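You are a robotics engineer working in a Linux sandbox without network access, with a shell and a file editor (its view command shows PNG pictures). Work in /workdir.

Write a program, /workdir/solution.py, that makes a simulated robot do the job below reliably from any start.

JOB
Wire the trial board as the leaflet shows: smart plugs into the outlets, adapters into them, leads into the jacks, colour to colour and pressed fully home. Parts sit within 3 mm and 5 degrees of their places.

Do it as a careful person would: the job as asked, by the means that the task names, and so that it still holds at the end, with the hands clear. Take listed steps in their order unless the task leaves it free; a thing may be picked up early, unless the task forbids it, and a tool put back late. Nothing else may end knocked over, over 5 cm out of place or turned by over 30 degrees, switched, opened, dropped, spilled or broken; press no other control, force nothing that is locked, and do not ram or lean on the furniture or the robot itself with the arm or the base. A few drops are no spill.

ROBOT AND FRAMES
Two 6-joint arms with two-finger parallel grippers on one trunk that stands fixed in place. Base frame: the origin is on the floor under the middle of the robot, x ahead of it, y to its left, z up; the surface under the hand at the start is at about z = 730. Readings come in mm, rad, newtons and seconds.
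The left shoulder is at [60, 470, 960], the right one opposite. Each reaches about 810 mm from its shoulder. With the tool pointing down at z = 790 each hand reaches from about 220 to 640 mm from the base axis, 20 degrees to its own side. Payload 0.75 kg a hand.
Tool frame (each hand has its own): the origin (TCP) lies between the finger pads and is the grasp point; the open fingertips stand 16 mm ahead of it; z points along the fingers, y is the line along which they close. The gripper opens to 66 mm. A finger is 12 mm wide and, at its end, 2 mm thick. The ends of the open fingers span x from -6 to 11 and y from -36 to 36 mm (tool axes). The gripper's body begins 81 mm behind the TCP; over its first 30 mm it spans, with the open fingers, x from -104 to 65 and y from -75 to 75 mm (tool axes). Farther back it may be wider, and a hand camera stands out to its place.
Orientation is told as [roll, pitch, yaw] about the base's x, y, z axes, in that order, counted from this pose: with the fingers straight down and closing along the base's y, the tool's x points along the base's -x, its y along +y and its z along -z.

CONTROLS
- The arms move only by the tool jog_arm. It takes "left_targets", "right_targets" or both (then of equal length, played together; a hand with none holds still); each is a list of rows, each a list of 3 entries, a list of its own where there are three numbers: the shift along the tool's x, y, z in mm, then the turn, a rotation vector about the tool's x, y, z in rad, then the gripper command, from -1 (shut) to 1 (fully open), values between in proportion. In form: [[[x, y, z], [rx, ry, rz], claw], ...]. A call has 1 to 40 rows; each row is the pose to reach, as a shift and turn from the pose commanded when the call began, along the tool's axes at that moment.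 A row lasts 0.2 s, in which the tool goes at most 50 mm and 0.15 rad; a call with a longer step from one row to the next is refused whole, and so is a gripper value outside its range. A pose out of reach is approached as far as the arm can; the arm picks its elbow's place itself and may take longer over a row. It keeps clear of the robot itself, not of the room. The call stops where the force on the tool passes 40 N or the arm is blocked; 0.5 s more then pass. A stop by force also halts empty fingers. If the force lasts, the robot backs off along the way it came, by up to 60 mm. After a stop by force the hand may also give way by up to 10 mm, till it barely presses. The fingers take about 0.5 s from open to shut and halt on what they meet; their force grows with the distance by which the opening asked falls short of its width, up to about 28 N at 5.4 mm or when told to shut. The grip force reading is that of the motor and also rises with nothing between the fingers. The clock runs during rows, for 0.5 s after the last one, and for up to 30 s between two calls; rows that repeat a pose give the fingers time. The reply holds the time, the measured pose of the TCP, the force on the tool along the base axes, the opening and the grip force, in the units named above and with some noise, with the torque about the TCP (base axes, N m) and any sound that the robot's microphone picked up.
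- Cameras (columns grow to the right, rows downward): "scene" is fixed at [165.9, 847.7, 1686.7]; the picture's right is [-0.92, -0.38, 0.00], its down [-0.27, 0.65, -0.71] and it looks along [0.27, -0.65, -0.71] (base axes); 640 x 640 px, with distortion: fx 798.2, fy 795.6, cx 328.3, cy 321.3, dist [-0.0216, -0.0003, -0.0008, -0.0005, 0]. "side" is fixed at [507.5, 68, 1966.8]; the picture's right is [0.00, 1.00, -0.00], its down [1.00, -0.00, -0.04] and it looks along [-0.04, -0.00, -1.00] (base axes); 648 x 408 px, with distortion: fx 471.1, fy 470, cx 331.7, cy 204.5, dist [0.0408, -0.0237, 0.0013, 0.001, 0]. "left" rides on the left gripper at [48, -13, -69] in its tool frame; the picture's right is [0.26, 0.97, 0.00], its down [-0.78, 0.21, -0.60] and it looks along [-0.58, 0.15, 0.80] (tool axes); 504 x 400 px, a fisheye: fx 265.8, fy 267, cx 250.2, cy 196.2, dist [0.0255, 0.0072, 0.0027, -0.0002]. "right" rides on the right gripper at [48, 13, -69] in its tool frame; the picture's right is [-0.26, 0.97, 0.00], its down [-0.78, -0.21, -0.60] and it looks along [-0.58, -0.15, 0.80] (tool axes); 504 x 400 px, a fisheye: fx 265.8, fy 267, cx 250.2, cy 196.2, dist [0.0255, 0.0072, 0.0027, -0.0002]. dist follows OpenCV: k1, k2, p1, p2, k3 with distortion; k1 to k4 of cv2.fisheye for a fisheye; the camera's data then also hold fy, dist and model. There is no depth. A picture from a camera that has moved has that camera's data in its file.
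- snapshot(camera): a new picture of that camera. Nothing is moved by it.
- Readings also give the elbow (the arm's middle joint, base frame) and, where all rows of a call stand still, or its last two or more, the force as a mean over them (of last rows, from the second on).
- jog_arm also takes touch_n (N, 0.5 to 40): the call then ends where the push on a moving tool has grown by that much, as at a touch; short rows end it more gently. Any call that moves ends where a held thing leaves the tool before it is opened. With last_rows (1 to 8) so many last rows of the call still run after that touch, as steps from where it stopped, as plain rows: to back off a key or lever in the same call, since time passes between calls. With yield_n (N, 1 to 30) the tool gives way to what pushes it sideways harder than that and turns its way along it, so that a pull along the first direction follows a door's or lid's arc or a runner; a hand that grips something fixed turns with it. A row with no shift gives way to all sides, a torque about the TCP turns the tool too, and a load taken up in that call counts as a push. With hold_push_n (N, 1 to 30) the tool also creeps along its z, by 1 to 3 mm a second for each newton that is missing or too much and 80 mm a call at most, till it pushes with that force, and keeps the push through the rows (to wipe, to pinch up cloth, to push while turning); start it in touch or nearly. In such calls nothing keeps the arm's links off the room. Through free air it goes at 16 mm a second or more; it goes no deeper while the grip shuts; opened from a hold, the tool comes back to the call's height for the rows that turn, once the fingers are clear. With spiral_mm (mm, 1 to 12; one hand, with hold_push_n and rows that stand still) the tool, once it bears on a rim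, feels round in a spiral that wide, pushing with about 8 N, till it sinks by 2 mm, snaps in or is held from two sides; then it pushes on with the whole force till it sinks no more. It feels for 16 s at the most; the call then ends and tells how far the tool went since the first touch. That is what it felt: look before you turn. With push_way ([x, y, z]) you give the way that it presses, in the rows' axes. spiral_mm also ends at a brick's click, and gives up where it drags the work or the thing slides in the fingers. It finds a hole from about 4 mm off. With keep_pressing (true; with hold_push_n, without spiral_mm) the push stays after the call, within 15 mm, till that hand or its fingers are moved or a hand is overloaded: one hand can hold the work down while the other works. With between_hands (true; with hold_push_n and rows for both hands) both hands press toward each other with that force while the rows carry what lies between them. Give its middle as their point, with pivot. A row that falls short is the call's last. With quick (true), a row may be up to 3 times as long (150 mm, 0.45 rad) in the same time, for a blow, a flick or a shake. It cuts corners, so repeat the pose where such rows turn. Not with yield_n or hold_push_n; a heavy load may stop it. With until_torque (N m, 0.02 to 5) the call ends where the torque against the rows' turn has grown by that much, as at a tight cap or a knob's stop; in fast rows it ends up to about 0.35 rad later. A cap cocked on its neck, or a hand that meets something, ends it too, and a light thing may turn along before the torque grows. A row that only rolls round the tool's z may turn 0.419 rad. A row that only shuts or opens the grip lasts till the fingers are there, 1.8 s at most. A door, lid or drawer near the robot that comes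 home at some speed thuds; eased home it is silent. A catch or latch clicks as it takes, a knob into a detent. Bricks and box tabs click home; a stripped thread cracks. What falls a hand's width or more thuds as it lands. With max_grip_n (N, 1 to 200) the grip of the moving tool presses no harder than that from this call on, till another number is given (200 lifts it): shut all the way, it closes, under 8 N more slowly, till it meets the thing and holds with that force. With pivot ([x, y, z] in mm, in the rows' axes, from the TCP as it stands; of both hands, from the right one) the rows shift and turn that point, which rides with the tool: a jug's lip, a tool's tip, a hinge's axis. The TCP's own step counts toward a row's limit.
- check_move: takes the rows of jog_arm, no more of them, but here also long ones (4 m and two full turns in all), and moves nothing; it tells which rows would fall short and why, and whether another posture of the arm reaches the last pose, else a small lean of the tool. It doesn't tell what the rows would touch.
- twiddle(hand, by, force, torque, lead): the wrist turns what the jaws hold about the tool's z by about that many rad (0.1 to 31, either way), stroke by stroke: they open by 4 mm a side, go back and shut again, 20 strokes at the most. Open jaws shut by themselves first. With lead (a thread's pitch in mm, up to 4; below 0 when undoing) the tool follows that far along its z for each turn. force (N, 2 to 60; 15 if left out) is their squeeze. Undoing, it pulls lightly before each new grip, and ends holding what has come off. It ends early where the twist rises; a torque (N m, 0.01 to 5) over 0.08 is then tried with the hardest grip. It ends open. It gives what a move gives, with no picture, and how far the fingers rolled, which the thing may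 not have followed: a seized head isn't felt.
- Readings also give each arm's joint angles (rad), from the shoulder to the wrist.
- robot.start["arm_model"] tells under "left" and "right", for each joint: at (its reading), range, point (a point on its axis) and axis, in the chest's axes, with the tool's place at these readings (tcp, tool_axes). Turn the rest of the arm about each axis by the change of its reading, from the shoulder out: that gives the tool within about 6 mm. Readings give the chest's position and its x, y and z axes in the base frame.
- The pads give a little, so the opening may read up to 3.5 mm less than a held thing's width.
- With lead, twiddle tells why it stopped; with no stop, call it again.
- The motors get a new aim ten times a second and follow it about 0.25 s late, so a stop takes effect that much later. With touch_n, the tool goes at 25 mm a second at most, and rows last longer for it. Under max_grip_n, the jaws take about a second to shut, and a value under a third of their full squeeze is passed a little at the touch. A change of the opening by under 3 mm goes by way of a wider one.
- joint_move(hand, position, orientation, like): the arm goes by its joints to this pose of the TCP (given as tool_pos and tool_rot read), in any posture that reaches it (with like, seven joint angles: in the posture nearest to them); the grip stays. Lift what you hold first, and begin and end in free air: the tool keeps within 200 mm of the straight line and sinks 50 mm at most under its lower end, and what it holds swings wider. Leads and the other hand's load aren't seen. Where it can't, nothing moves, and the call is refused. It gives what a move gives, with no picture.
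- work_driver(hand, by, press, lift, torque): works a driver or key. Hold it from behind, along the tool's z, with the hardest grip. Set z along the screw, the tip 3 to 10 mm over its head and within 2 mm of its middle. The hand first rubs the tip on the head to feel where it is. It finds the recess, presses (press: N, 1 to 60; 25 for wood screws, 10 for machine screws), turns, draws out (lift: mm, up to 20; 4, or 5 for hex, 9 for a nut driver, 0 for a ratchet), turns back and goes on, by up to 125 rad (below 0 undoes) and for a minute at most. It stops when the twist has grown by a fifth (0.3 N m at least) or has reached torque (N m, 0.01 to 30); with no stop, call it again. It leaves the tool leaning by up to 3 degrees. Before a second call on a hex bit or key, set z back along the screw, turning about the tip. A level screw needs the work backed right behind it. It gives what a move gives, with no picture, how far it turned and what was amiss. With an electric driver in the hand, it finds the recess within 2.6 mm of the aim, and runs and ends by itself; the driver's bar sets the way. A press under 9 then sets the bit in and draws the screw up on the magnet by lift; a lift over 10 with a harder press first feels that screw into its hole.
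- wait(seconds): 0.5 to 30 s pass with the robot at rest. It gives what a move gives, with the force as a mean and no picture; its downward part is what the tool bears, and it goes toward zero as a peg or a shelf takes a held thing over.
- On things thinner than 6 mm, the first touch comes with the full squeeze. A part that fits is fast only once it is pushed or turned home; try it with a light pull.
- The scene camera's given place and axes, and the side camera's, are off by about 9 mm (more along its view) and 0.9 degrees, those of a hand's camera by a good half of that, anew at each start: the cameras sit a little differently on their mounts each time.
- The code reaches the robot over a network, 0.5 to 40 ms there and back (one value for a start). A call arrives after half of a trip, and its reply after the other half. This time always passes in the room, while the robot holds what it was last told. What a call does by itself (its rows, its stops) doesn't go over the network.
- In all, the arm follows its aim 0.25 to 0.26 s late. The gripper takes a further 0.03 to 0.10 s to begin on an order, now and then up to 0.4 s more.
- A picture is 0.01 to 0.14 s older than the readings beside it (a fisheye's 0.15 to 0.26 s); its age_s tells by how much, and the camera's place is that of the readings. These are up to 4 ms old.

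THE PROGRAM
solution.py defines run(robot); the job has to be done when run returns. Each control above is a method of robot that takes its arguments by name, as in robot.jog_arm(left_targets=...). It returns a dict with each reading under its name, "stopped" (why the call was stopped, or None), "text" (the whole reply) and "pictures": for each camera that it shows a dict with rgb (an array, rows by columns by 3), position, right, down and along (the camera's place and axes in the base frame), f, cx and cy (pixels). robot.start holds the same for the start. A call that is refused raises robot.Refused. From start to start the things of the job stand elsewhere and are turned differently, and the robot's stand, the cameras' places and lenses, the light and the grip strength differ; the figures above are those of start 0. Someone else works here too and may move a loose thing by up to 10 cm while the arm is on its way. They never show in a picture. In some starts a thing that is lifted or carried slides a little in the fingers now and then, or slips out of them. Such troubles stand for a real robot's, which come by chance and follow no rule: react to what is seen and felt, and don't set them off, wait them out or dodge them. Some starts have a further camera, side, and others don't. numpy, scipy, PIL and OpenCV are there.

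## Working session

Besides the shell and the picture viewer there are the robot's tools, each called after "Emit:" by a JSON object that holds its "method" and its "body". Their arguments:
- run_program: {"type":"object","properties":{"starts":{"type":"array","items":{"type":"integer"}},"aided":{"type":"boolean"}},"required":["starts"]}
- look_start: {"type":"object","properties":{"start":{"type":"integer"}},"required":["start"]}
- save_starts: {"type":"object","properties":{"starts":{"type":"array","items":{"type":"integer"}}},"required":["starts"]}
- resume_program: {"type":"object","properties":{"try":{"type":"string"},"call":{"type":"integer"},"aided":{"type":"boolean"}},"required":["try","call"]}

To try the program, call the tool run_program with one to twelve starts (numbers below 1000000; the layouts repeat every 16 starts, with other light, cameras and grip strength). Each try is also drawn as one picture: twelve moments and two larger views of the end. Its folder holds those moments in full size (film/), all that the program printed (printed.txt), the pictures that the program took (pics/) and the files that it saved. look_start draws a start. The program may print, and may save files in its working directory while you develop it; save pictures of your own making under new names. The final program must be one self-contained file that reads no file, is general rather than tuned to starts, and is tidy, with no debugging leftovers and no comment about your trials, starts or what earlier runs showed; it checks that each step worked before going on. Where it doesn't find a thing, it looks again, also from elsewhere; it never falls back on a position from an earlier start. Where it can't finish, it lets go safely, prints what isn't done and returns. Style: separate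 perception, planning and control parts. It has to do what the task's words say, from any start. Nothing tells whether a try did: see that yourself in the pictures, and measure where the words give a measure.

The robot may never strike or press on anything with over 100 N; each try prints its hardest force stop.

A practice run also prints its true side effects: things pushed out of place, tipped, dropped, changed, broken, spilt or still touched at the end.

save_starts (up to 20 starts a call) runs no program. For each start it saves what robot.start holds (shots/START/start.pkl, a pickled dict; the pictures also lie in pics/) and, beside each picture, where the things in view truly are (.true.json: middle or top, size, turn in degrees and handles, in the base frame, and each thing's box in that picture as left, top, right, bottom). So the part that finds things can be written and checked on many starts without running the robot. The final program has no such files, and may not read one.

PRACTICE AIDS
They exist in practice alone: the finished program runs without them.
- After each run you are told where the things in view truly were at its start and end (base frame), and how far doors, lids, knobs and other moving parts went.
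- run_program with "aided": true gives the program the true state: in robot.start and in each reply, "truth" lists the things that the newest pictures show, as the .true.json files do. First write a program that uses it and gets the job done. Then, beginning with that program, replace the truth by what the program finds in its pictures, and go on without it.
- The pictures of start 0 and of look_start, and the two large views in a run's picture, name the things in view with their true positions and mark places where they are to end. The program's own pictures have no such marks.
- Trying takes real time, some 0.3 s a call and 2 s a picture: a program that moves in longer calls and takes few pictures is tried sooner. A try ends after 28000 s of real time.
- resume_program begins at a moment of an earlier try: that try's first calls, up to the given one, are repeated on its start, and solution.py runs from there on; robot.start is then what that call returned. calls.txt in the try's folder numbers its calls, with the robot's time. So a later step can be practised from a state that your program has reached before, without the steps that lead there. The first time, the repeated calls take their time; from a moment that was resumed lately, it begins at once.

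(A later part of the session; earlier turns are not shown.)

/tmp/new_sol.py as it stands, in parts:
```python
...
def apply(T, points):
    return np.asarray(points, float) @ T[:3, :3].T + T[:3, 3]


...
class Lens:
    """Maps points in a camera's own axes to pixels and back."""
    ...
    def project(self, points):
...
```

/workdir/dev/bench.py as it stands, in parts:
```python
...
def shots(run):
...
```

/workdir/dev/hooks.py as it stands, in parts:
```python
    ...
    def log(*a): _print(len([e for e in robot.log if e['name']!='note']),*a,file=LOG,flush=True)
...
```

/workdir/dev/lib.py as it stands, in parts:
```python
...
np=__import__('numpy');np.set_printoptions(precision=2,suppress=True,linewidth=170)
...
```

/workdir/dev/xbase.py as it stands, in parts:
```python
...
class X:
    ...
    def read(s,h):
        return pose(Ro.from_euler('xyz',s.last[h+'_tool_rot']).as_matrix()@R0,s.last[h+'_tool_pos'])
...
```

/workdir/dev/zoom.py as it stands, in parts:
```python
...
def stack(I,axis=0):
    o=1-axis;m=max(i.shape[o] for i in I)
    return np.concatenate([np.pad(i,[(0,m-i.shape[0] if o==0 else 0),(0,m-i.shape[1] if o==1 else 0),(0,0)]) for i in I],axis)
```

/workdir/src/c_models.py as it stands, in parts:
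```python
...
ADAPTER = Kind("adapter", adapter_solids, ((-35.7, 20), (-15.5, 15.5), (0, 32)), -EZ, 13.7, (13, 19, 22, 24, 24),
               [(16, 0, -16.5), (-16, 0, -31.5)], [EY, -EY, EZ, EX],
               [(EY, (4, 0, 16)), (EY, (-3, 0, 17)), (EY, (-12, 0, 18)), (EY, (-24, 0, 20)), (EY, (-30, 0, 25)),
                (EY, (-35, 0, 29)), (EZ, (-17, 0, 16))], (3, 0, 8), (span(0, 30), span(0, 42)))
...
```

View /workdir/v/a.png

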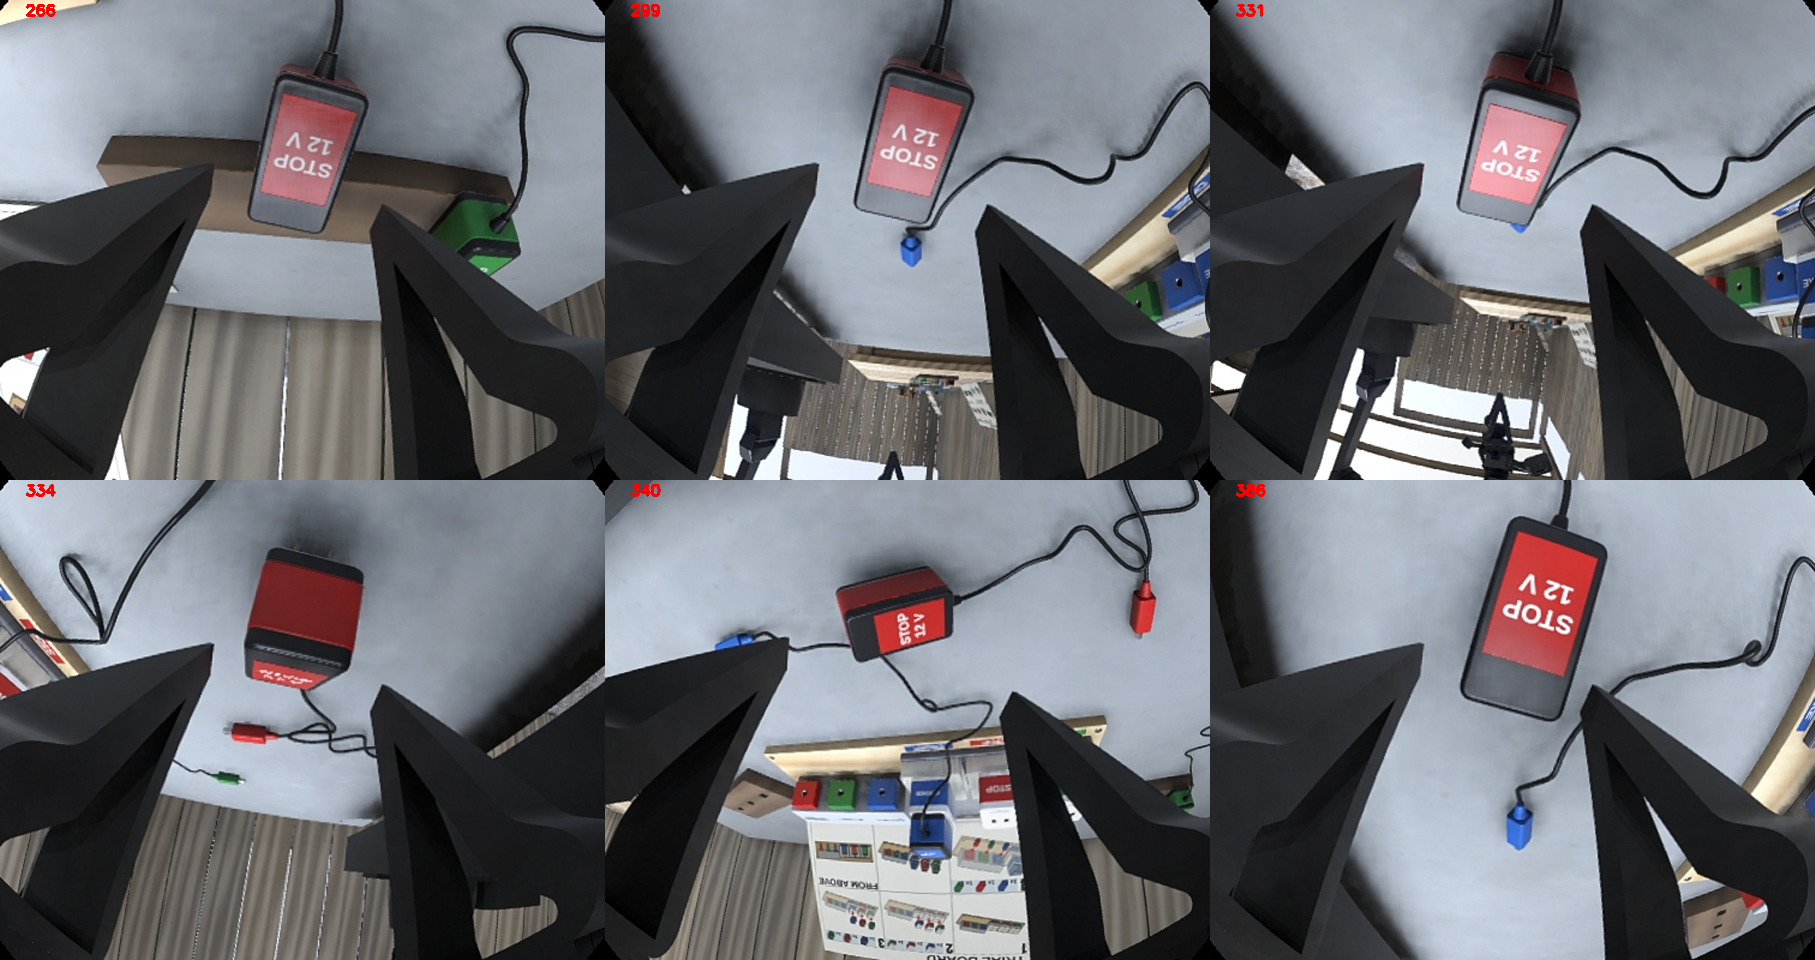

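```bash
cd /workdir; for f in bench b5 b6 b7; do echo "--- $f"; head -c 1500 dev/$f.py; done; grep -h "fit.* adapter q0\.[0-7]" runs/02[0-9]_*/dbg.txt runs/01[6-9]_*/dbg.txt | wc -l; grep -c "fit.* adapter q0\.[0-7]" runs/02[0-9]_*/dbg.txt runs/01[6-9]_*/dbg.txt | grep -v ":0" | sed 's/runs.//;s/.dbg.txt//' | tr '\n' ' '
```

```text
--- bench
# collects (picture, note, gap, board note, call) from runs
exec(open('/workdir/dev/lib.py').read())
def shots(run):
    L=pickle.load(open(run+'/log.pkl','rb'));n=0;gap={h:66 for h in HANDS};out={}
    for e in L['log']:
        if e['name']!='note':
            n+=1
            for h in HANDS: gap[h]=e.get('reply',{}).get(h+'_finger_gap',gap[h])
            if e['name']=='snapshot': h=e['kw']['camera'];out[n]=dict(pic=e['reply']['pictures'][h],gap=gap[h],hand=h,n=n,run=run,notes=[],board=None)
        elif n in out and 'fit' in e:
            if e['fit']=='board': out[n]['board']=e['view']
            else: out[n]['notes'].append(e)
    return out
class V:
    def __init__(s,S,e):
        s.photo=Photo(S['pic'],e['glare']);s.camera=e['camera'];s.tool=e['tool'];s.mount=e['mount'];s.hand=S['hand']
        s.fingers=(fingers_shape(int(round(np.clip(S['gap'],0,66)))),s.tool);s.photo.hide(s.camera,[s.fingers])
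def world_for(S,e):
    W=World.__new__(World);W.parts=[Part(k,c) for k in KINDS for c in COLOURS]
    class C: board=None
    W.calibration=C()
    for nm,T in e['others']:
        if nm=='board': C.board=T
        elif nm[1]!='holder': p=W.part(KINDS[nm[0]],nm[1]);p.pose=T;p.merit=30.
    part=[p for p in W.parts if p.name==e['fit']][0];part.held=e['held'];part.merit=30.
    return W,part
--- b5
exec(open('dev/bench.py').read())
for run,n0,n in (('runs/017_start20',122,126),('runs/017_start27',130,134)):
    S=shots(run);s=S[n];e=s['notes'][0];v=V(s,e);W,p=world_for(s,e)
    e0=S[n0]['notes'][0];T0=e0['camera']@e0['view'];print('before',T0[:3,3],T0[2,:3])
    g0=squared(p.kind,inv(shift(z=28)@T0)@v.tool)
    G=np.array([v.tool@shift(x,0,z)@inv(g0)@shift(4,0,18)@turn(EY,a*DEG)@shift(-4,0,-18) for a in range(-90,91,10) for x in range(-25,26,5) for z in range(-10,31,5)])
    sc=support(v.photo,v.camera,p.shape,G)[0];F=[W.fit_part(v,p,G[i],spread(5,8),False,False,(15,9,4,3)) for i in np.argsort(-sc)[:25]]
    best=max(F,key=lambda f:f.quality)
    print(round(best.quality,2),best.pose[:3,3]-[0,0,28],best.pose[2,:3],'rel',pose_twist(inv(shift(z=28)@T0)@best.pose)*[1,1,1,57,57,57],'pad',apply(inv(best.pose)@v.tool,p.kind.pad),'lowest',apply(best.pose,p.shape.corners)[:,2].min()-28)
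--- b6
exec(open('dev/bench.py').read())
for run in sys.argv[1:]:
    S=shots(run)
    for n in sorted(S)[-16:]:
        for e in S[n]['notes']:
            T=e['camera']@e['view']
            if e['fit'].startswith('blue' if '17' in run[-2:] else 'green'): print(n,e['fit'][:7],round(e['q'],2),apply(T,BARREL_PLUG.middle),round(heading(T)/DEG),T[2,:3],'cam',e['camera'][:3,3])
s=pickle.load(open('shots/1/start.pkl','rb'));print(Linkage(s,'right').limits/DEG,Linkage(s,'left').limits/DEG)
--- b7
# offline search with the true world: run, part colour, truth xyz, calls
exec(open('dev/bench.py').read())
run,colour=sys.argv[1:3];S=shots(run)
st=pickle.load(open(sorted(glob.glob(run+'/ckpt_*.pkl'),key=lambda f:int(f.split('_')[-1][:-4]))[-1],'rb'))
exec(open('dev/state.py').read())
class R: pass
J=from_state(R(),st);W=J.world;part=W.part(BARREL_PLUG,colour)
for n in map(int,sys.argv[3:]):
    if n not in S: continue
    s=S[n];v=View(J.hands[s['hand']].eye,s['pic'],s['gap']);W.sight_board(v);t=time.time()
    fel=[p for p in W.parts if p.kind is part.kind and not p.plugged]
    for p in fel:p.lose()
    W.search(v,fel,part)
    print(n,s['hand'][0],*[f"{p.colour} m{p.merit:.0f} {apply(p.pose,p.kind.middle)} y{heading(p.pose)/DEG:.0f} up{p.pose[2,0]:.1f};" for p in fel if p.merit and p is part],f'{time.time()-t:.0f}s')
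    if part.merit:
        ALL=globals().get('ALL',[])+part.sight_lines;part.sight_lines=ALL;o=W.in_the_open(part);W.triangulate(part);print('     tri',o,apply(part.pose,part.kind.middle))
310
020_start111:3 020_start114:5 020_start115:7 020_start117:7 020_start118:18 020_start119:4 020_start120:9 020_start121:18 020_start122:23 020_start126:13 021_start134:1 021_start138:9 029_start200:1 029_start202:3 029_start241:44 018_start34:24 019_start100:8 019_start102:17 019_start103:4 019_start104:6 019_start105:16 019_start106:8 019_start107:5 019_start108:50 019_start110:5 019_start113:2 
```

```bash
cd /workdir; cat > dev/mkb.py <<'P'
# pickles a sample of logged fits: /tmp/bench.pkl
exec(open('dev/bench.py').read())
rng=np.random.default_rng(0);out=[]
for run in sorted(glob.glob('runs/019_*')+glob.glob('runs/020_*')+glob.glob('runs/021_*')+glob.glob('runs/029_*')):
    if not os.path.exists(run+'/log.pkl'): continue
    S=shots(run)
    for n,s in S.items():
        for e in s['notes'][:1]:
            if 'others' not in e: continue
            ad='adapter' in e['fit'];T=e['camera']@e['view']
            low=e['q']<0.85 and not e['held']
            p=(1 if low and e['q']>.5 and '241' not in run else .35 if '241' in run and n>260 else .06) if ad else .025
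            if rng.random()<p: out.append(({k:v for k,v in s.items() if k!='notes'},{k:v for k,v in e.items() if k!='dots'}))
pickle.dump(out,open('/tmp/bench.pkl','wb'));print(len(out),sum('adapter' in e['fit'] for s,e in out))
L=[(s,e) for s,e in out if 'adapter' in e['fit'] and e['q']<.85 and not e['held'] and '241' not in s['run']];print(len(L))
I=[]
for s,e in L[::max(1,len(L)//60)][:60]:
    c=Lens(s['pic']).project(apply(e['view'],ADAPTER.middle));x,y=np.clip(c,(80,80),(424,320)).astype(int)
    im=cv2.cvtColor(np.ascontiguousarray(s['pic']['rgb'][y-80:y+80,x-80:x+80]),cv2.COLOR_RGB2BGR);cv2.putText(im,f"{s['run'][-3:]}:{s['n']} {e['q']:.2f}",(2,12),0,.42,(0,255,255),1);I.append(im)
cv2.imwrite('v/a.png',stack([stack(I[i:i+10],1) for i in range(0,len(I),10)]))
P
timeout 560 python3 dev/mkb.py 2>&1 | tail -3
```

```text
582 460
256
```

View /workdir/v/a.png

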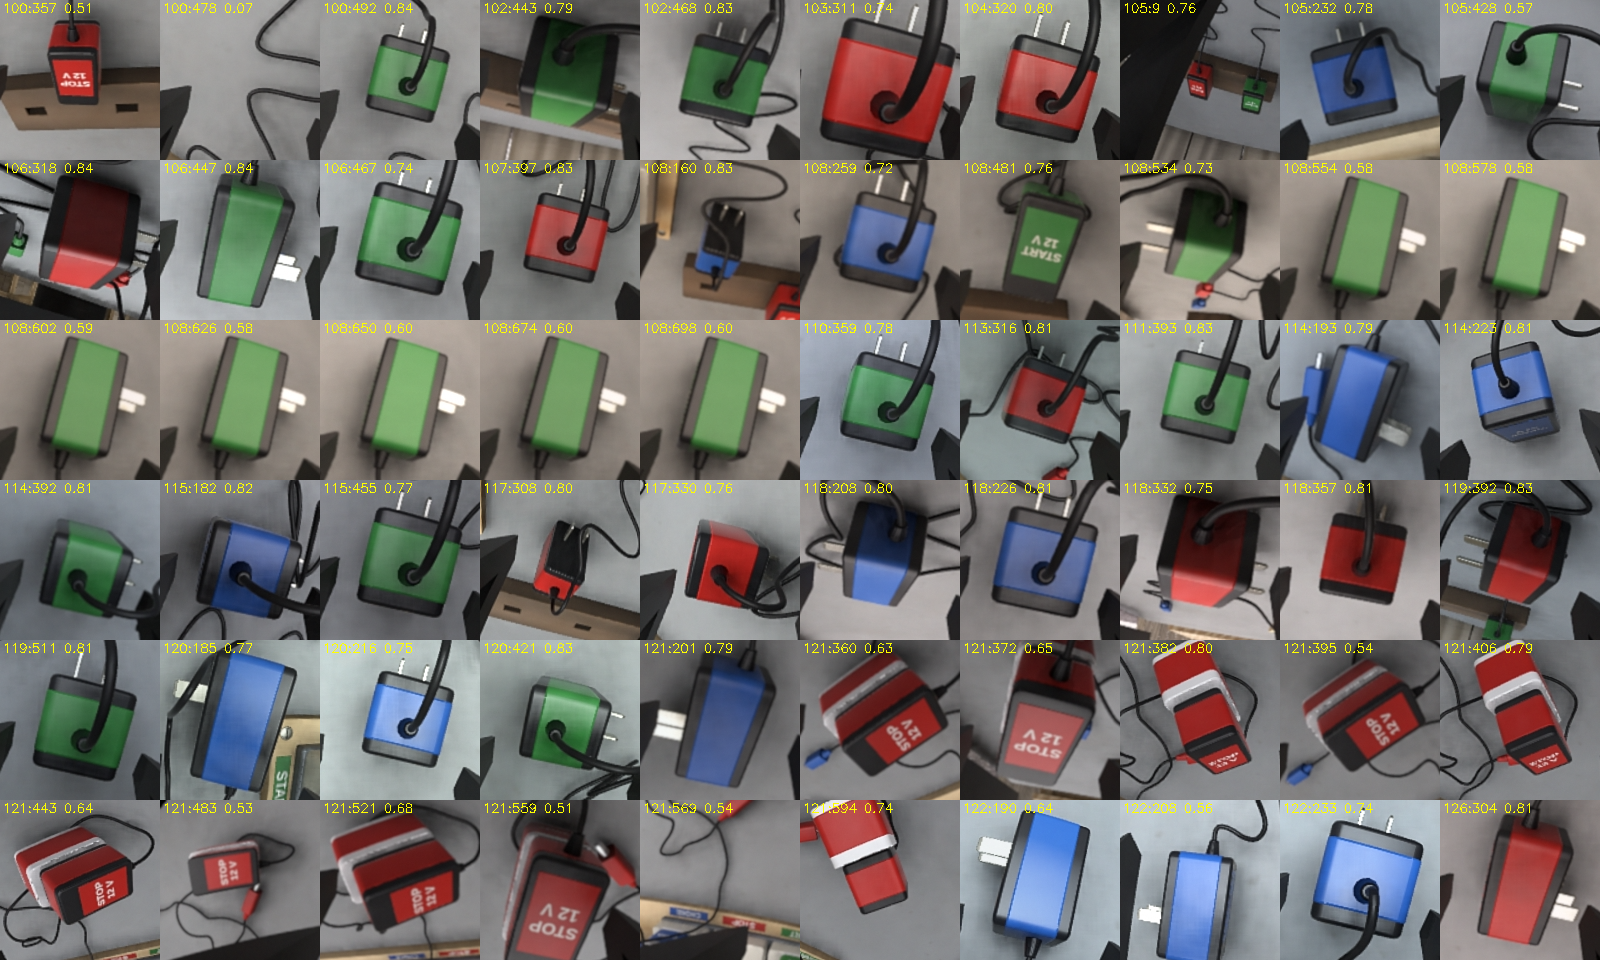

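```bash
cd /workdir; ls; ls src dev bak; wc -l src/*.py; cat dev/mk.sh
```

```text
__pycache__
bak
dev
pics
runs
shots
solution.py
src
start0
v
bak:
final_024.py
src_016
src_017
src_018
src_019
src_020
src_021
src_024
src_029

dev:
b1.py
b2.py
b3.py
b4.py
b5.py
b6.py
b7.py
ba0.py
ba1.py
bench.py
bp.py
brief.sh
c1.py
c2.py
c3.py
c4.py
c5.py
c6.py
ckpt_old.py
crop.py
drop.sh
drops.py
e1.py
e2.py
e3.py
e4.py
e5.py
e6.py
e7.py
e8.py
e9.py
ed.py
entries.py
full.sh
geom.py
geom2.py
graft.sh
h1.py
h2.py
h3.py
heard.py
hooks.py
k1.py
k2.py
lib.py
mk.sh
mkb.py
mont.py
off.py
old
picks.py
presses.py
q1.py
q2.py
q3.py
rd.py
rec.py
refine.py
replay.py
resume.sh
sb.py
seats.py
show.py
snaps.py
state.py
t1.py
t2.py
t3.py
t4.py
t5.py
t6.py
t7.py
t8.py
t9.py
tilts.py
tipall.py
tipz.py
txt.py
vcat.py
xbase.py
zoom.py

src:
a_geometry.py
b_shapes.py
c_models.py
d_vision.py
e_kinematics.py
f_eyes.py
g_world.py
h_planner.py
k_arm.py
l_hand.py
m_job.py
   178 src/a_geometry.py
   144 src/b_shapes.py
   202 src/c_models.py
   293 src/d_vision.py
   177 src/e_kinematics.py
    49 src/f_eyes.py
   389 src/g_world.py
   318 src/h_planner.py
   123 src/k_arm.py
   100 src/l_hand.py
   402 src/m_job.py
  2375 total
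#!/bin/bash
# dev/mk.sh extra files... -> solution.py
cd /workdir; cat src/*.py "$@" > solution.py; python3 -m py_compile solution.py && wc -l solution.py
```

```bash
cd /workdir; cat src/c_models.py src/d_vision.py
```

```text
# =============================================================================
# Models of the things. Blades point down and barrel tips along +x; a plug's
# origin is where it bears on its socket, and a socket's origin is that point too.
# =============================================================================

TABLE_Z = 730.0
OUTLETS = {colour: shift(0, y, 40.0) for colour, y in zip(("blue", "red", "green"), (-65, 0, 65))}
ADAPTER_SEAT = shift(-0.9, 0, 37.5)  # in the smart plug's axes
JACKS = {colour: shift(-4.75, y, 41.3) for colour, y in zip(("blue", "green", "red"), (-124, -174, -224))}


def slots(x, y, z):
    return [decal(span(x, 4.5), span(y - 6.35, 2.2), z, "hole"), decal(span(x, 5.3), span(y + 6.35, 2.2), z, "hole")]


def board_shape():
    """The board, about the point of the table that lies under its middle outlet."""
    solids = [block((-50, 59.3), (-264.7, 109.5), (0, 11.4), "wood"),
              block(span(0, 35.2), span(0, 96.5), (11.4, 17.9), "slate", 3, rims=(0,)),
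              block((7.3, 51.8), (-247.4, -100.7), (11.4, 60.3), "grey", rims=(1,))]
    for colour in COLOURS:
        y = OUTLETS[colour][1, 3]
        solids += [block(span(0, 33.9), span(y, 29.8), (17.9, 39), "white", 2.7, rims=(1,)),
                   decal((-46.9, -37.3), span(y, 24), 11.4, colour)] + slots(0, y, 39)
        x, y = JACKS[colour][:2, 3]
        solids += [block((x, 7.3), span(y, 15.55), span(41.2, 15.45), colour),
                   loft(circle(x + 0.1, y, 41.3, 4.1), circle(x - 0.05, y, 41.3, 4.1), "hole", (1,), False)]
    return Shape(solids, 2.5)


def blades():
    return [block(span(0, 3.2), span(y, 0.75), (-16, 0), "metal", rims=(), sides=False) for y in (-6.35, 6.35)]


def banded_case(xs, half_width, levels, radius, proud, bevel, material, colour):
    """A rounded case with a bevelled top and a coloured band that stands a little proud of it."""
    ys, wider = span(0, half_width), np.array([-1, 1])
    cap = [rectangle(xs, ys, levels[2], radius), rectangle(xs, ys, levels[3] - bevel, radius),
           rectangle(xs - bevel * wider, ys - bevel * wider, levels[3], radius - bevel)]
    lines = list(zip(cap[0], cap[1])) + [line for rim in cap for line in zip(rim, np.roll(rim, 1, 0))]
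    return [block(xs, ys, levels[:2], material, radius),
            block(xs + proud * wider, ys + proud * wider, levels[1:3], colour, radius + proud),
            Solid(np.concatenate(cap), material, lines)]


def smart_plug_solids(colour):
    return (banded_case((-36, 26), 17.95, (0.1, 3.9, 29, 36), 4.7, 0.05, 0.2, "white", colour) + slots(0, 0, 36)
            + [decal((-32.2, -23.9), span(0, 9.05), 36, "button", 2)] + blades())


def adapter_solids(colour):
    return (banded_case((-35.5, 19.8), 15.35, (0.4, 4.65, 25.8, 32), 3.6, 0.2, 1.4, "black", colour)
            + [decal((-29.7, 6.6), span(0, 12), 32, colour),
               loft(circle(-35.7, 0, 19.05, 4), circle(-46.5, 0, 19.05, 1.95), "black", (0,))] + blades())


def barrel_plug_solids(colour):
    sections = [rectangle(span(0, 6.32), span(0, 6.32), x, 1.9)[:, [2, 0, 1]] for x in (-26.75, 0)]
    return [loft(*sections, colour), loft(circle(-26.75, 0, 0, 4.2), circle(-37, 0, 0, 2.35), colour, (1,)),
            loft(circle(0, 0, 0, 2.8), circle(9.5, 0, 0, 2.8), "metal", (1,)),
            loft(circle(-37, 0, 0, 1.45), circle(-42, 0, 0, 1.45), "black", ())]


def box_points(box, counts=(3, 3, 3)):
    return np.stack(np.meshgrid(*map(np.linspace, box[0], box[1], counts)), -1).reshape(-1, 3)


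def headed(poses, degrees):
    """Each of the poses turned about the upright by each of the angles."""
    return np.array([turn(EZ, angle * DEG) @ T for T in poses for angle in degrees])


class Kind:
    """One sort of plug.

    case: its box without prongs; way, prong: direction and length of the push into its socket;
    forces: the pushes (N) with which it is pressed home, one after the other;
    rests: the directions, in its own axes, that point down when it is laid on the table; falls: others that may;
    pinches: closing axes, each with the point that comes to 'pad' in the tool's axes, the best for pushing first;
    holder: the block that it stands in.
    """

    def __init__(self, name, solids, case, way, prong, forces, rests, falls, pinches, pad, holder=None):
        self.name, self.way, self.prong, self.forces, self.pinches = name, way, prong, forces, pinches
        self.rolls = bool(way[0])
        # Gaps (mm): one that no more pressing is spent on, and the widest that counts as home.
        self.tight_gap, self.home_gap = (1.3, 1.9) if self.rolls else (0.8, 1.6)
        self.shapes = {colour: Shape(solids(colour), 1.5) for colour in COLOURS}
        self.pad = np.array(pad, float)
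        self.case = np.array(case, float).T
        self.middle = self.case.mean(0)
        self.bulk = np.array([self.shapes["red"].low, self.shapes["red"].high])
        self.outline = np.r_[box_points(self.case), [prong * way]]
        self.holder = holder and Shape([block(*holder, (-21, 0), "brown", rims=(), sides=False)])
        self.rests, self.falls = ([self.resting(unit(np.array(down, float))) for down in downs] for downs in (rests, falls))
        self.lying_poses = headed(self.rests + self.falls, range(0, 360, 15))
        leans = [self.resting(down) for down in unit(box_points([[-1] * 3, [1] * 3], (4, 4, 4)))]
        self.leaning_poses = headed(leans, range(0, 360, 20))
        self.usual_poses = headed([shift(-self.middle[0], 0, TABLE_Z + 21)], range(-60, 61, 12)) if holder else self.lying_poses

    def resting(self, down):
        """Pose on the table with the case's middle over the base frame's origin."""
        axis = np.cross(down, -EZ) if abs(down[2]) < 0.999 else EY
        T = turn(unit(axis), np.arccos(-down[2])) @ shift(*-self.middle)
        return shift(z=TABLE_Z - apply(T, self.shapes["red"].corners)[:, 2].min()) @ T

    def righted(self, T):
        """Of the poses that look like this one, the most upright."""
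        quarters = range(4 if self.rolls else 1)
        return max((T @ turn(EX, quarter * 90 * DEG) for quarter in quarters), key=lambda T: T[2, 2])

    def levelled(self, T):
        """The pose without its roll, for a plug that may be gripped however it has rolled."""
        return T @ turn(EX, -np.arctan2(T[2, 1], T[2, 2])) if self.rolls else T

    def turned(self, T, axis, degrees):
        """The pose turned about the case's middle by each of the angles."""
        return [T @ shift(*self.middle) @ turn(axis, angle * DEG) @ shift(*-self.middle) for angle in degrees]

    def rollings(self, T):
        return self.turned(T, EX, (0, 22, -22, 45)) if self.rolls else [T]

    def lookalikes(self, T):
        """Poses that are easily taken for this one."""
        if self.rolls:
            return self.turned(T, EY, (-18, 18)) + self.turned(T, EZ, (180,))
        return (self.turned(T, EX, (90, 180, 270))
                + self.turned(self.turned(T, EZ, (180,))[0], EX, (0, 90, 180, 270)))

    def stable(self, T):
        """Whether it would stay so on the bare table."""
        return max(rest[2, :3] @ T[2, :3] for rest in self.rests + self.falls + [np.eye(4)]) > np.cos(12 * DEG)

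    def grounded(self, T):
        """The pose brought right onto the table, if it is nearly there."""
        height = apply(T, self.shapes["red"].corners)[:, 2].min() - TABLE_Z
        return shift(z=-height) @ T if height < 7 else T

    def tip(self, lie):
        """For a pose in the socket's axes: the offset of the prongs' tip across the mouth, and its distance from it."""
        point = apply(lie, self.prong * self.way)
        return point - (point @ self.way) * self.way, -point @ self.way

    def entered(self, lie):
        miss, distance = self.tip(lie)
        return distance < -2.5 and norm(miss) < 5

    def gap(self, lie):
        """How far it is from being home."""
        return -lie[:3, 3] @ self.way

    def tilt(self, lie):
        return norm(rot_log(self.levelled(lie)[:3, :3]))

    def flush(self, lie):
        """Whether it is home, centred and straight, with no corner of its case left standing off."""
        corners = box_points(self.case, (2, 2, 2))
        widest_gap = ((corners - apply(self.levelled(lie), corners)) @ self.way).max()
        return self.gap(lie) < self.home_gap and widest_gap < 2.3 and norm(lie[:3, 3]) < 2.8 and self.tilt(lie) < 4 * DEG


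SMART_PLUG = Kind("smart plug", smart_plug_solids, ((-36, 26), (-18, 18), (0, 36)), -EZ, 16, (13, 19, 23, 24, 24, 25),
                  [(16, 0, -22), (-16, 0, -32)], [EY, -EY, EZ, EX, -EX],
                  [(EY, (4, 0, 18)), (EY, (-4, 0, 18)), (EY, (-20, 0, 20)), (EZ, (-17, 0, 18))],
                  (3, 0, 8), (span(0, 45), span(0, 35)))
ADAPTER = Kind("adapter", adapter_solids, ((-35.7, 20), (-15.5, 15.5), (0, 32)), -EZ, 13.7, (13, 19, 22, 24, 24),
               [(16, 0, -16.5), (-16, 0, -31.5)], [EY, -EY, EZ, EX],
               [(EY, (4, 0, 16)), (EY, (-3, 0, 17)), (EY, (-12, 0, 18)), (EY, (-24, 0, 20)), (EY, (-30, 0, 25)),
                (EY, (-35, 0, 29)), (EZ, (-17, 0, 16))], (3, 0, 8), (span(0, 30), span(0, 42)))
BARREL_PLUG = Kind("barrel plug", barrel_plug_solids, ((-26.75, 0), span(0, 6.5), span(0, 6.5)), EX, 9.5, (4, 8, 12, 16, 19, 22),
                   [-EZ], [(0, 1, -2), (0, -1, -2)], [(EY, (-15, 0, 2.5))], (3, 0, 12.5))
KINDS = (SMART_PLUG, ADAPTER, BARREL_PLUG)


def finger_solids(side, gap):
    """One finger in the tool's axes: a wedge, its knuckle and its root."""
    def place(points):
        return (np.array(points, float) + (0, gap / 2, 0)) * (1, side, 1)

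    tip = place([(8.2, 0, 18), (-0.8, 0, 18), (8.2, 1, 18), (-0.8, 1, 18)])
    heel = place([(19.4, 4.7, -35), (-25.8, 6.2, -49.4), (19.4, 21.7, -35), (-25.8, 24, -49.4)])
    root = place([(x, y, -55) for x in (-24.3, 19.3) for y in (6.6, 24.3)])
    lines = [(tip[0], tip[1]), (tip[1], 0.2 * tip[1] + 0.8 * heel[1]), (tip[2], 0.1 * tip[2] + 0.9 * heel[2])]
    angles = np.arange(12) * np.pi / 6
    knuckle = [place([(19.7 + 9.5 * np.cos(a), y, -46 + 9.5 * np.sin(a)) for a in angles]) for y in (5.5, 24)]
    return [Solid(np.r_[tip, heel, root], "finger", lines), loft(*knuckle, "finger", (), False),
            Solid(place([(x, y, z) for x in (-20.3, 19.3) for y in (6.6, 24.5) for z in (-81, -55)]), "finger")]


@lru_cache(maxsize=None)
def fingers_shape(gap):
    return Shape(finger_solids(1, gap) + finger_solids(-1, gap), 1.0)


BOARD = board_shape()
BOARD_BOXES = np.array([[(-50, -265, 0), (60, 110, 11.5)], [(-35, -96.5, 0), (35, 96.5, 39)],
                        [(7, -248, 0), (52, -100, 60.5)], [(-5, -240, 25), (8, -108, 57)]])
BEHIND_LEAFLET = np.array([(195, -450), (700, 70)])  # in the board's axes; its drawings would seem to lie there
HANGING_LEAD = np.array([(-110, -12, -75), (-45, 12, 20)])
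PLINTH = np.array([(-400, -900, 0), (185, 900, 835)])


# =============================================================================
# Perception: matching shapes to pictures
# =============================================================================

UNKNOWN = MATERIALS.index("table")
LOOK_SPREAD = np.array([0.42, 0.09, 0.09])
USUAL_GLARE = 0.35  # pixels by which a bright face seems to reach into a black one


def look_features(rgb):
    """Log brightness and two chromas of colours that are given relative to the table's grey."""
    total = rgb.sum(-1) + 0.15
    return np.stack([np.log(total / 3.15), (rgb[..., 0] - rgb[..., 1]) / total,
                     (rgb[..., 2] - (rgb[..., 0] + rgb[..., 1]) / 2) / total], -1)


class Photo:
    """A picture with its colours scaled so that the table reads (1, 1, 1)."""

    def __init__(self, picture, glare=USUAL_GLARE):
        self.lens = Lens(picture)
        self.glare = glare
        rgb = np.asarray(picture["rgb"], np.float32)
        some = cv2.blur(rgb, (5, 5))[::4, ::4].reshape(-1, 3)
        level = some.mean(1)
        plain = (some.max(1) - some.min(1) < 0.22 * level) & (level > 0.5 * np.percentile(level, 85))
        grey = np.median(some[plain], 0) if plain.sum() > 50 else np.full(3, np.median(level))
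        self.grey = np.maximum(grey, 10)
        self.ceiling = 255 / self.grey
        self.rgb = cv2.GaussianBlur(rgb / self.grey, (0, 0), 0.6)
        self.hidden = np.zeros(rgb.shape[:2], bool)
        self._evidence = None

    def evidence(self):
        """For each material and pixel, from -1 to 1: how much the pixel speaks for that material."""
        if self._evidence is None:
            def ramp(value, low, high):
                return np.clip((value - low) / (high - low), 0, 1)

            r, g, b = np.moveaxis(self.rgb, -1, 0)
            top = self.rgb.max(-1) + 0.06
            level = self.rgb.mean(-1)
            shares = {"red": ramp((r - np.maximum(g, b)) / top, 0.3, 0.45),
                      "green": ramp((g - np.maximum(r, b)) / top, 0.12, 0.26),
                      "blue": ramp((b - np.maximum(r, g)) / top, 0.15, 0.28)}
            coloured = np.max(list(shares.values()), 0)
            warm = ramp((r - b) / top, 0.08, 0.2) * (1 - coloured)
            plain = 1 - np.maximum(coloured, warm)
            maps = {colour: share - (1 - share) * ramp(level, 0.0, 0.25) for colour, share in shares.items()}
            bright = np.maximum(ramp(level, 1.08, 1.25), 0.4 * ramp(level / self.ceiling.mean(), 0.95, 0.99))
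            maps["white"] = 0.5 * (plain * (ramp(level, 0.3, 0.55) + bright) - 1)
            maps["black"] = 0.5 * (2 * (1 - coloured) * (1 - 0.5 * warm) * ramp(level, 0.5, 0.3) - 1)
            maps["hole"] = 2 * ramp(level, 0.7, 0.3) - 1
            maps["wood"] = 0.2 * (2 * warm * ramp(level, 0.25, 0.4) - 1)
            maps["brown"] = 0.3 * (2 * warm * ramp(level, 0.85, 0.65) - 1)
            self._evidence = np.zeros((len(MATERIALS),) + level.shape, np.float32)
            for name, value in maps.items():
                self._evidence[MATERIALS.index(name)] = value * ~self.hidden
        return self._evidence

    def hide(self, camera, bodies):
        """Marks the pixels that these bodies cover as telling nothing."""
        rays = self.lens.coarse_rays()
        depth = cast_scene(bodies, camera[:3, 3], rays.reshape(-1, 3) @ camera[:3, :3].T)[0]
        covered = cv2.dilate(np.isfinite(depth).reshape(rays.shape[:2]).astype(np.uint8), np.ones((3, 3)))
        self.hidden |= cv2.resize(covered, self.hidden.shape[::-1], interpolation=cv2.INTER_NEAREST) > 0
        self._evidence = None

    def hide_colours(self, camera, bodies):
        """Marks the coloured pixels that these bodies account for as telling nothing."""
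        for colour in map(MATERIALS.index, COLOURS):
            painted = np.zeros(self.hidden.shape, np.uint8)
            for shape, T in bodies:
                for solid in shape.solids:
                    corners = apply(inv(camera) @ T, solid.corners)
                    if solid.material == colour and corners[:, 2].min() > 0:
                        cv2.fillConvexPoly(painted, cv2.convexHull(np.rint(self.lens.project(corners)).astype(np.int32)), 1)
            self.hidden |= (cv2.dilate(painted, np.ones((11, 11))) > 0) & (self.evidence()[colour] > -0.5)
        self._evidence = None

    def sample(self, pixels):
        pixels = np.asarray(pixels, np.float32)
        flat = pixels.reshape(len(pixels), -1, 2)
        colours = cv2.remap(self.rgb, flat[..., 0], flat[..., 1], cv2.INTER_CUBIC, borderMode=cv2.BORDER_REPLICATE)
        return np.maximum(colours, 0).reshape(pixels.shape[:-1] + (3,))

    def expected(self, material, upward):
        shade = 0.68 + 0.32 * np.clip(upward, -0.5, 1)
        return look_features(np.minimum(LOOK_TABLE[material] * shade[..., None], self.ceiling))


def cast_scene(bodies, origin, rays):
    """First hit of each ray among (shape, pose) bodies: distance, body, solid, material, normal's z."""
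    count = len(rays)
    depth, body, solid = np.full(count, np.inf), np.full(count, -1), np.zeros(count, int)
    material, upward = np.full(count, UNKNOWN), np.ones(count)
    for index, (shape, T) in enumerate(bodies):
        d, s, n = shape.cast(apply(inv(T), origin), rays @ T[:3, :3])
        hit = d < depth
        depth[hit], body[hit], solid[hit] = d[hit], index, s[hit]
        material[hit], upward[hit] = shape.materials[s[hit]], n[hit] @ T[2, :3]
    return depth, body, solid, material, upward


class Outline:
    """The edge points of one body that a picture should show, with the looks on either side of them."""

    def __init__(self, photo, camera, bodies, index):
        shape, T = bodies[index]
        self.photo = photo
        lens = photo.lens
        view = inv(camera) @ T
        points = apply(view, shape.edge_points)
        steps = shape.edge_steps @ view[:3, :3].T
        pixels = lens.project(points)
        length = norm(lens.project(points + steps) - pixels)
        stride = np.clip(np.floor(2.0 / np.maximum(length, 1e-3)), 1, 4)
        keep = np.flatnonzero(lens.contains(pixels, 5) & (points[:, 2] > 0.3 * norm(points))
                              & (length > 0.1) & (np.arange(len(points)) % stride == 0))
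        ray = unit(points[keep])
        across = unit(np.cross(steps[keep], ray)) / lens.focal[0]
        offsets = np.array([-2.2, -0.4, 0.4, 2.2])
        rays = unit(ray + offsets[:, None, None] * across).reshape(-1, 3) @ camera[:3, :3].T
        depth, body, solid, material, upward = (a.reshape(4, -1) for a in cast_scene(bodies, camera[:3, 3], rays))
        looks = photo.expected(material, upward)
        own = (body[1:3] == index) & (solid[1:3] == shape.edge_owner[keep])
        in_sight = own.any(0) & (depth[1:3].max(0) > 0.995 * norm(points[keep]) - 0.5)
        contrast = norm((looks[2] - looks[1]) / LOOK_SPREAD)
        crowding = np.maximum(norm((looks[0] - looks[1]) / LOOK_SPREAD), norm((looks[3] - looks[2]) / LOOK_SPREAD))
        finger = material == MATERIALS.index("finger")
        masked = finger.any(0) & (shape.materials[0] != MATERIALS.index("finger"))
        good = in_sight & (contrast > 0.55) & (crowding < 0.6 * contrast) & ~masked
        keep = keep[good]
        self.points, self.steps = shape.edge_points[keep], shape.edge_steps[keep]
        self.looks = looks[1:3, good]
        self.known = material[1:3, good] != UNKNOWN
        crease = (material[1] == material[2])[good]
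        self.weight = np.minimum(length[keep] * stride[keep] / 3, 1) * np.where(crease, 0.25, 1)
        self.weight *= np.clip(contrast[good] / 2, 0.3, 1)

    def __len__(self):
        return len(self.points)

    def search(self, view, reach):
        """Scores each place across each edge, up to 'reach' pixels off, as being that edge."""
        lens = self.photo.lens
        pixels = lens.project(apply(view, self.points))
        along = unit(lens.project(apply(view, self.points + 0.01 * self.steps)) - pixels)
        self.origin, self.normal = pixels, np.column_stack([along[:, 1], -along[:, 0]])
        offsets = np.arange(-reach - 2, reach + 2.01, 0.5)
        places = pixels[:, None] + offsets[:, None] * self.normal[:, None]
        colours = (self.photo.sample(places - 0.7 * along[:, None]) + self.photo.sample(places + 0.7 * along[:, None])) / 2
        slope = norm(colours[:, 5:-3] - colours[:, 3:-5])
        sides = look_features(colours[:, :-8]), look_features(colours[:, 8:])
        score = np.ones_like(slope)
        dimming = np.minimum(*(wanted[:, :1] - seen[..., 0] for seen, wanted in zip(sides, self.looks)))
        shadow = (0.7 * np.clip(dimming, 0, 1) * self.known.all(0)[:, None])[..., None] * (1, 0, 0)
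        for seen, wanted, known in zip(sides, self.looks, self.known):
            tint = wanted[:, None] * (0, 1, 1)
            paling = np.clip(dot(wanted[:, None] - seen, tint) / (dot(tint, tint) + 1e-6), -0.2, 0.4)
            misfit = (((seen + shadow + paling[..., None] * tint - wanted[:, None]) / LOOK_SPREAD) ** 2).sum(-1)
            score *= np.maximum(1 / (1 + misfit / 6) ** 2, np.where(known, 0.0, 0.4)[:, None])
        change = (sides[1] - sides[0]) / LOOK_SPREAD
        wanted = ((self.looks[1] - self.looks[0]) / LOOK_SPREAD)[:, None]
        agreement = (change * unit(wanted)).sum(-1)
        score *= np.clip(agreement / np.clip(0.4 * norm(wanted), 0.3, 2.0), 0, 1)
        before, here, after = slope[:, :-2], slope[:, 1:-1], slope[:, 2:]
        peak = (here >= before) & (here > after) & lens.contains(places[:, 5:-5], 2)
        levels = colours[:, 1:-9].mean(-1), colours[:, 9:-1].mean(-1)
        self.brightening = (levels[1] - levels[0]) / (levels[1] + levels[0] + 0.05)
        summit = np.clip(0.25 * (after - before) / np.maximum(2 * here - before - after, 1e-6), -0.25, 0.25)
        self.offsets = offsets[5:-5] + summit + self.photo.glare * self.brightening
        self.scores = score[:, 1:-1] * peak * np.clip(here / np.maximum(slope.max(1, keepdims=True), 1e-6) * 3, 0, 1)

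    def linearise(self, view):
        """How far each edge has moved across itself since the search, and its change with the body's twist."""
        lens = self.photo.lens
        points = apply(view, self.points)
        pixels = lens.project(points)
        moved = ((pixels - self.origin) * self.normal).sum(1)
        pull = np.column_stack([((lens.project(points + 0.01 * axis) - pixels) * self.normal).sum(1) / 0.01
                                for axis in view[:3, :3].T])
        return moved, np.column_stack([pull, np.cross(self.points, pull)])

    def match(self, moved, width):
        """Soft choice of the edge found near each expected one: the gap to it and the trust in it."""
        gaps = self.offsets - moved[:, None]
        trust = self.scores / (1 + (gaps / width) ** 2) ** 2
        self.best = np.arange(len(gaps)), trust.argmax(1)
        return gaps[self.best], trust[self.best]


def support(photo, camera, shape, poses, only=None):
    """For many poses of a shape, or of only one material of it: the evidence and the area, in pixels."""
    points, normals, areas, materials = shape.skin()
    if only is not None:
        areas = areas * (materials == MATERIALS.index(only))
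    evidence, lens = photo.evidence(), photo.lens
    scores, sizes = [], []
    for first in range(0, len(poses), 500):
        views = (inv(camera) @ poses[first:first + 500]).astype(np.float32)
        turned = views[:, :3, :3].transpose(0, 2, 1)
        places = points.astype(np.float32) @ turned + views[:, None, :3, 3]
        facing = -((normals.astype(np.float32) @ turned) * places).sum(-1)
        pixels = lens.project(places)
        inside = lens.contains(pixels) & (places[..., 2] > 0)
        size = np.maximum(facing, 0) * inside * areas * lens.focal[0] ** 2 / np.maximum(norm(places), 20) ** 3
        u, v = np.moveaxis(np.rint(np.where(inside[..., None], pixels, 0)).astype(int), -1, 0)
        scores.append((size * evidence[materials, v, u]).sum(1))
        sizes.append((size * ~photo.hidden[v, u]).sum(1))
    return np.concatenate(scores), np.concatenate(sizes)


def twist_poses(twists):
    poses = np.tile(np.eye(4), (len(twists), 1, 1))
    poses[:, :3, :3], poses[:, :3, 3] = Rotation.from_rotvec(twists[:, 3:]).as_matrix(), twists[:, :3]
    return poses


def spread(shifts, turns):
    """Covariance of a twist, from its deviations in mm and degrees."""
    return np.diag(np.r_[np.broadcast_to(shifts, 3), np.broadcast_to(turns, 3) * DEG] ** 2)


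def adjoint(T):
    """Carries a twist from the axes of T to the axes that T is given in."""
    A = np.zeros((6, 6))
    A[:3, :3] = A[3:, 3:] = T[:3, :3]
    A[:3, 3:] = np.cross(T[:3, 3], T[:3, :3].T).T
    return A


def carry_spread(covariance, source, target):
    """Covariance of a twist in the axes of 'source', restated in the axes of 'target'."""
    A = adjoint(inv(target) @ source)
    return A @ covariance @ A.T


def coarse_fit(photo, camera, shape, guess, covariance, draws=600, rounds=6):
    """Random search around a guess for the pose with the most evidence."""
    random = np.random.default_rng(2)
    root = np.linalg.cholesky(covariance + 1e-12 * np.eye(6))
    mean, scatter = np.zeros(6), 1.5 * np.eye(6)
    for _ in range(rounds):
        draw = mean + random.standard_normal((draws, 6)) @ np.linalg.cholesky(scatter).T
        score, size = support(photo, camera, shape, guess @ twist_poses(draw @ root.T))
        best = draw[np.argsort(0.004 * size.mean() * (draw ** 2).sum(1) - score)[:max(12, draws // 25)]]
        mean, scatter = best.mean(0), np.cov(best.T) + 0.08 * scatter
    return guess @ twist_pose(root @ mean)


class Fit:
    """Pose of one body that puts its edges on those of a picture, given a guess and its covariance."""

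    EDGE_ERROR = 0.8

    def __init__(self, photo, camera, bodies, index, covariance, start=None, reaches=(9, 4, 3)):
        shape, guess = bodies[index]
        bodies = list(bodies)
        prior = np.linalg.inv(covariance)
        T = guess if start is None else start
        self.quality, self.count, self.information = 0.0, 0.0, np.zeros((6, 6))
        for reach in reaches:
            bodies[index] = (shape, T)
            self.outline = outline = Outline(photo, camera, bodies, index)
            if len(outline) < 8:
                break
            outline.search(inv(camera) @ T, reach)
            for width in np.array([0.6, 0.45, 0.3, 0.25]) * reach:
                moved, slopes = outline.linearise(inv(camera) @ T)
                gaps, trust = outline.match(moved, width)
                weight = outline.weight * trust / self.EDGE_ERROR ** 2
                self.information = slopes.T @ (weight[:, None] * slopes)
                pull = slopes.T @ (weight * gaps) - prior @ pose_twist(inv(guess) @ T)
                T = T @ twist_pose(np.linalg.solve(self.information + prior, pull))
            trust = outline.match(outline.linearise(inv(camera) @ T)[0], 2.0)[1]
            self.count = outline.weight.sum()
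            self.quality = (outline.weight * np.minimum(trust / 0.3, 1)).sum() / self.count
        self.pose, self.view = T, inv(camera) @ T
        offset = pose_twist(inv(guess) @ T)
        self.surprise = offset @ prior @ offset

    def glare(self):
        """The camera's glare that would fit this picture best, and the weight of that estimate."""
        outline = self.outline
        moved, slopes = outline.linearise(self.view)
        gaps, trust = outline.match(moved, 1.0)
        slopes = np.column_stack([slopes, -outline.brightening[outline.best]])
        weight = outline.weight * trust / self.EDGE_ERROR ** 2
        covariance = np.linalg.inv(slopes.T @ (weight[:, None] * slopes) + 1e-3 * np.eye(7))
        return outline.photo.glare + covariance[6] @ slopes.T @ (weight * gaps), 1 / covariance[6, 6]
```

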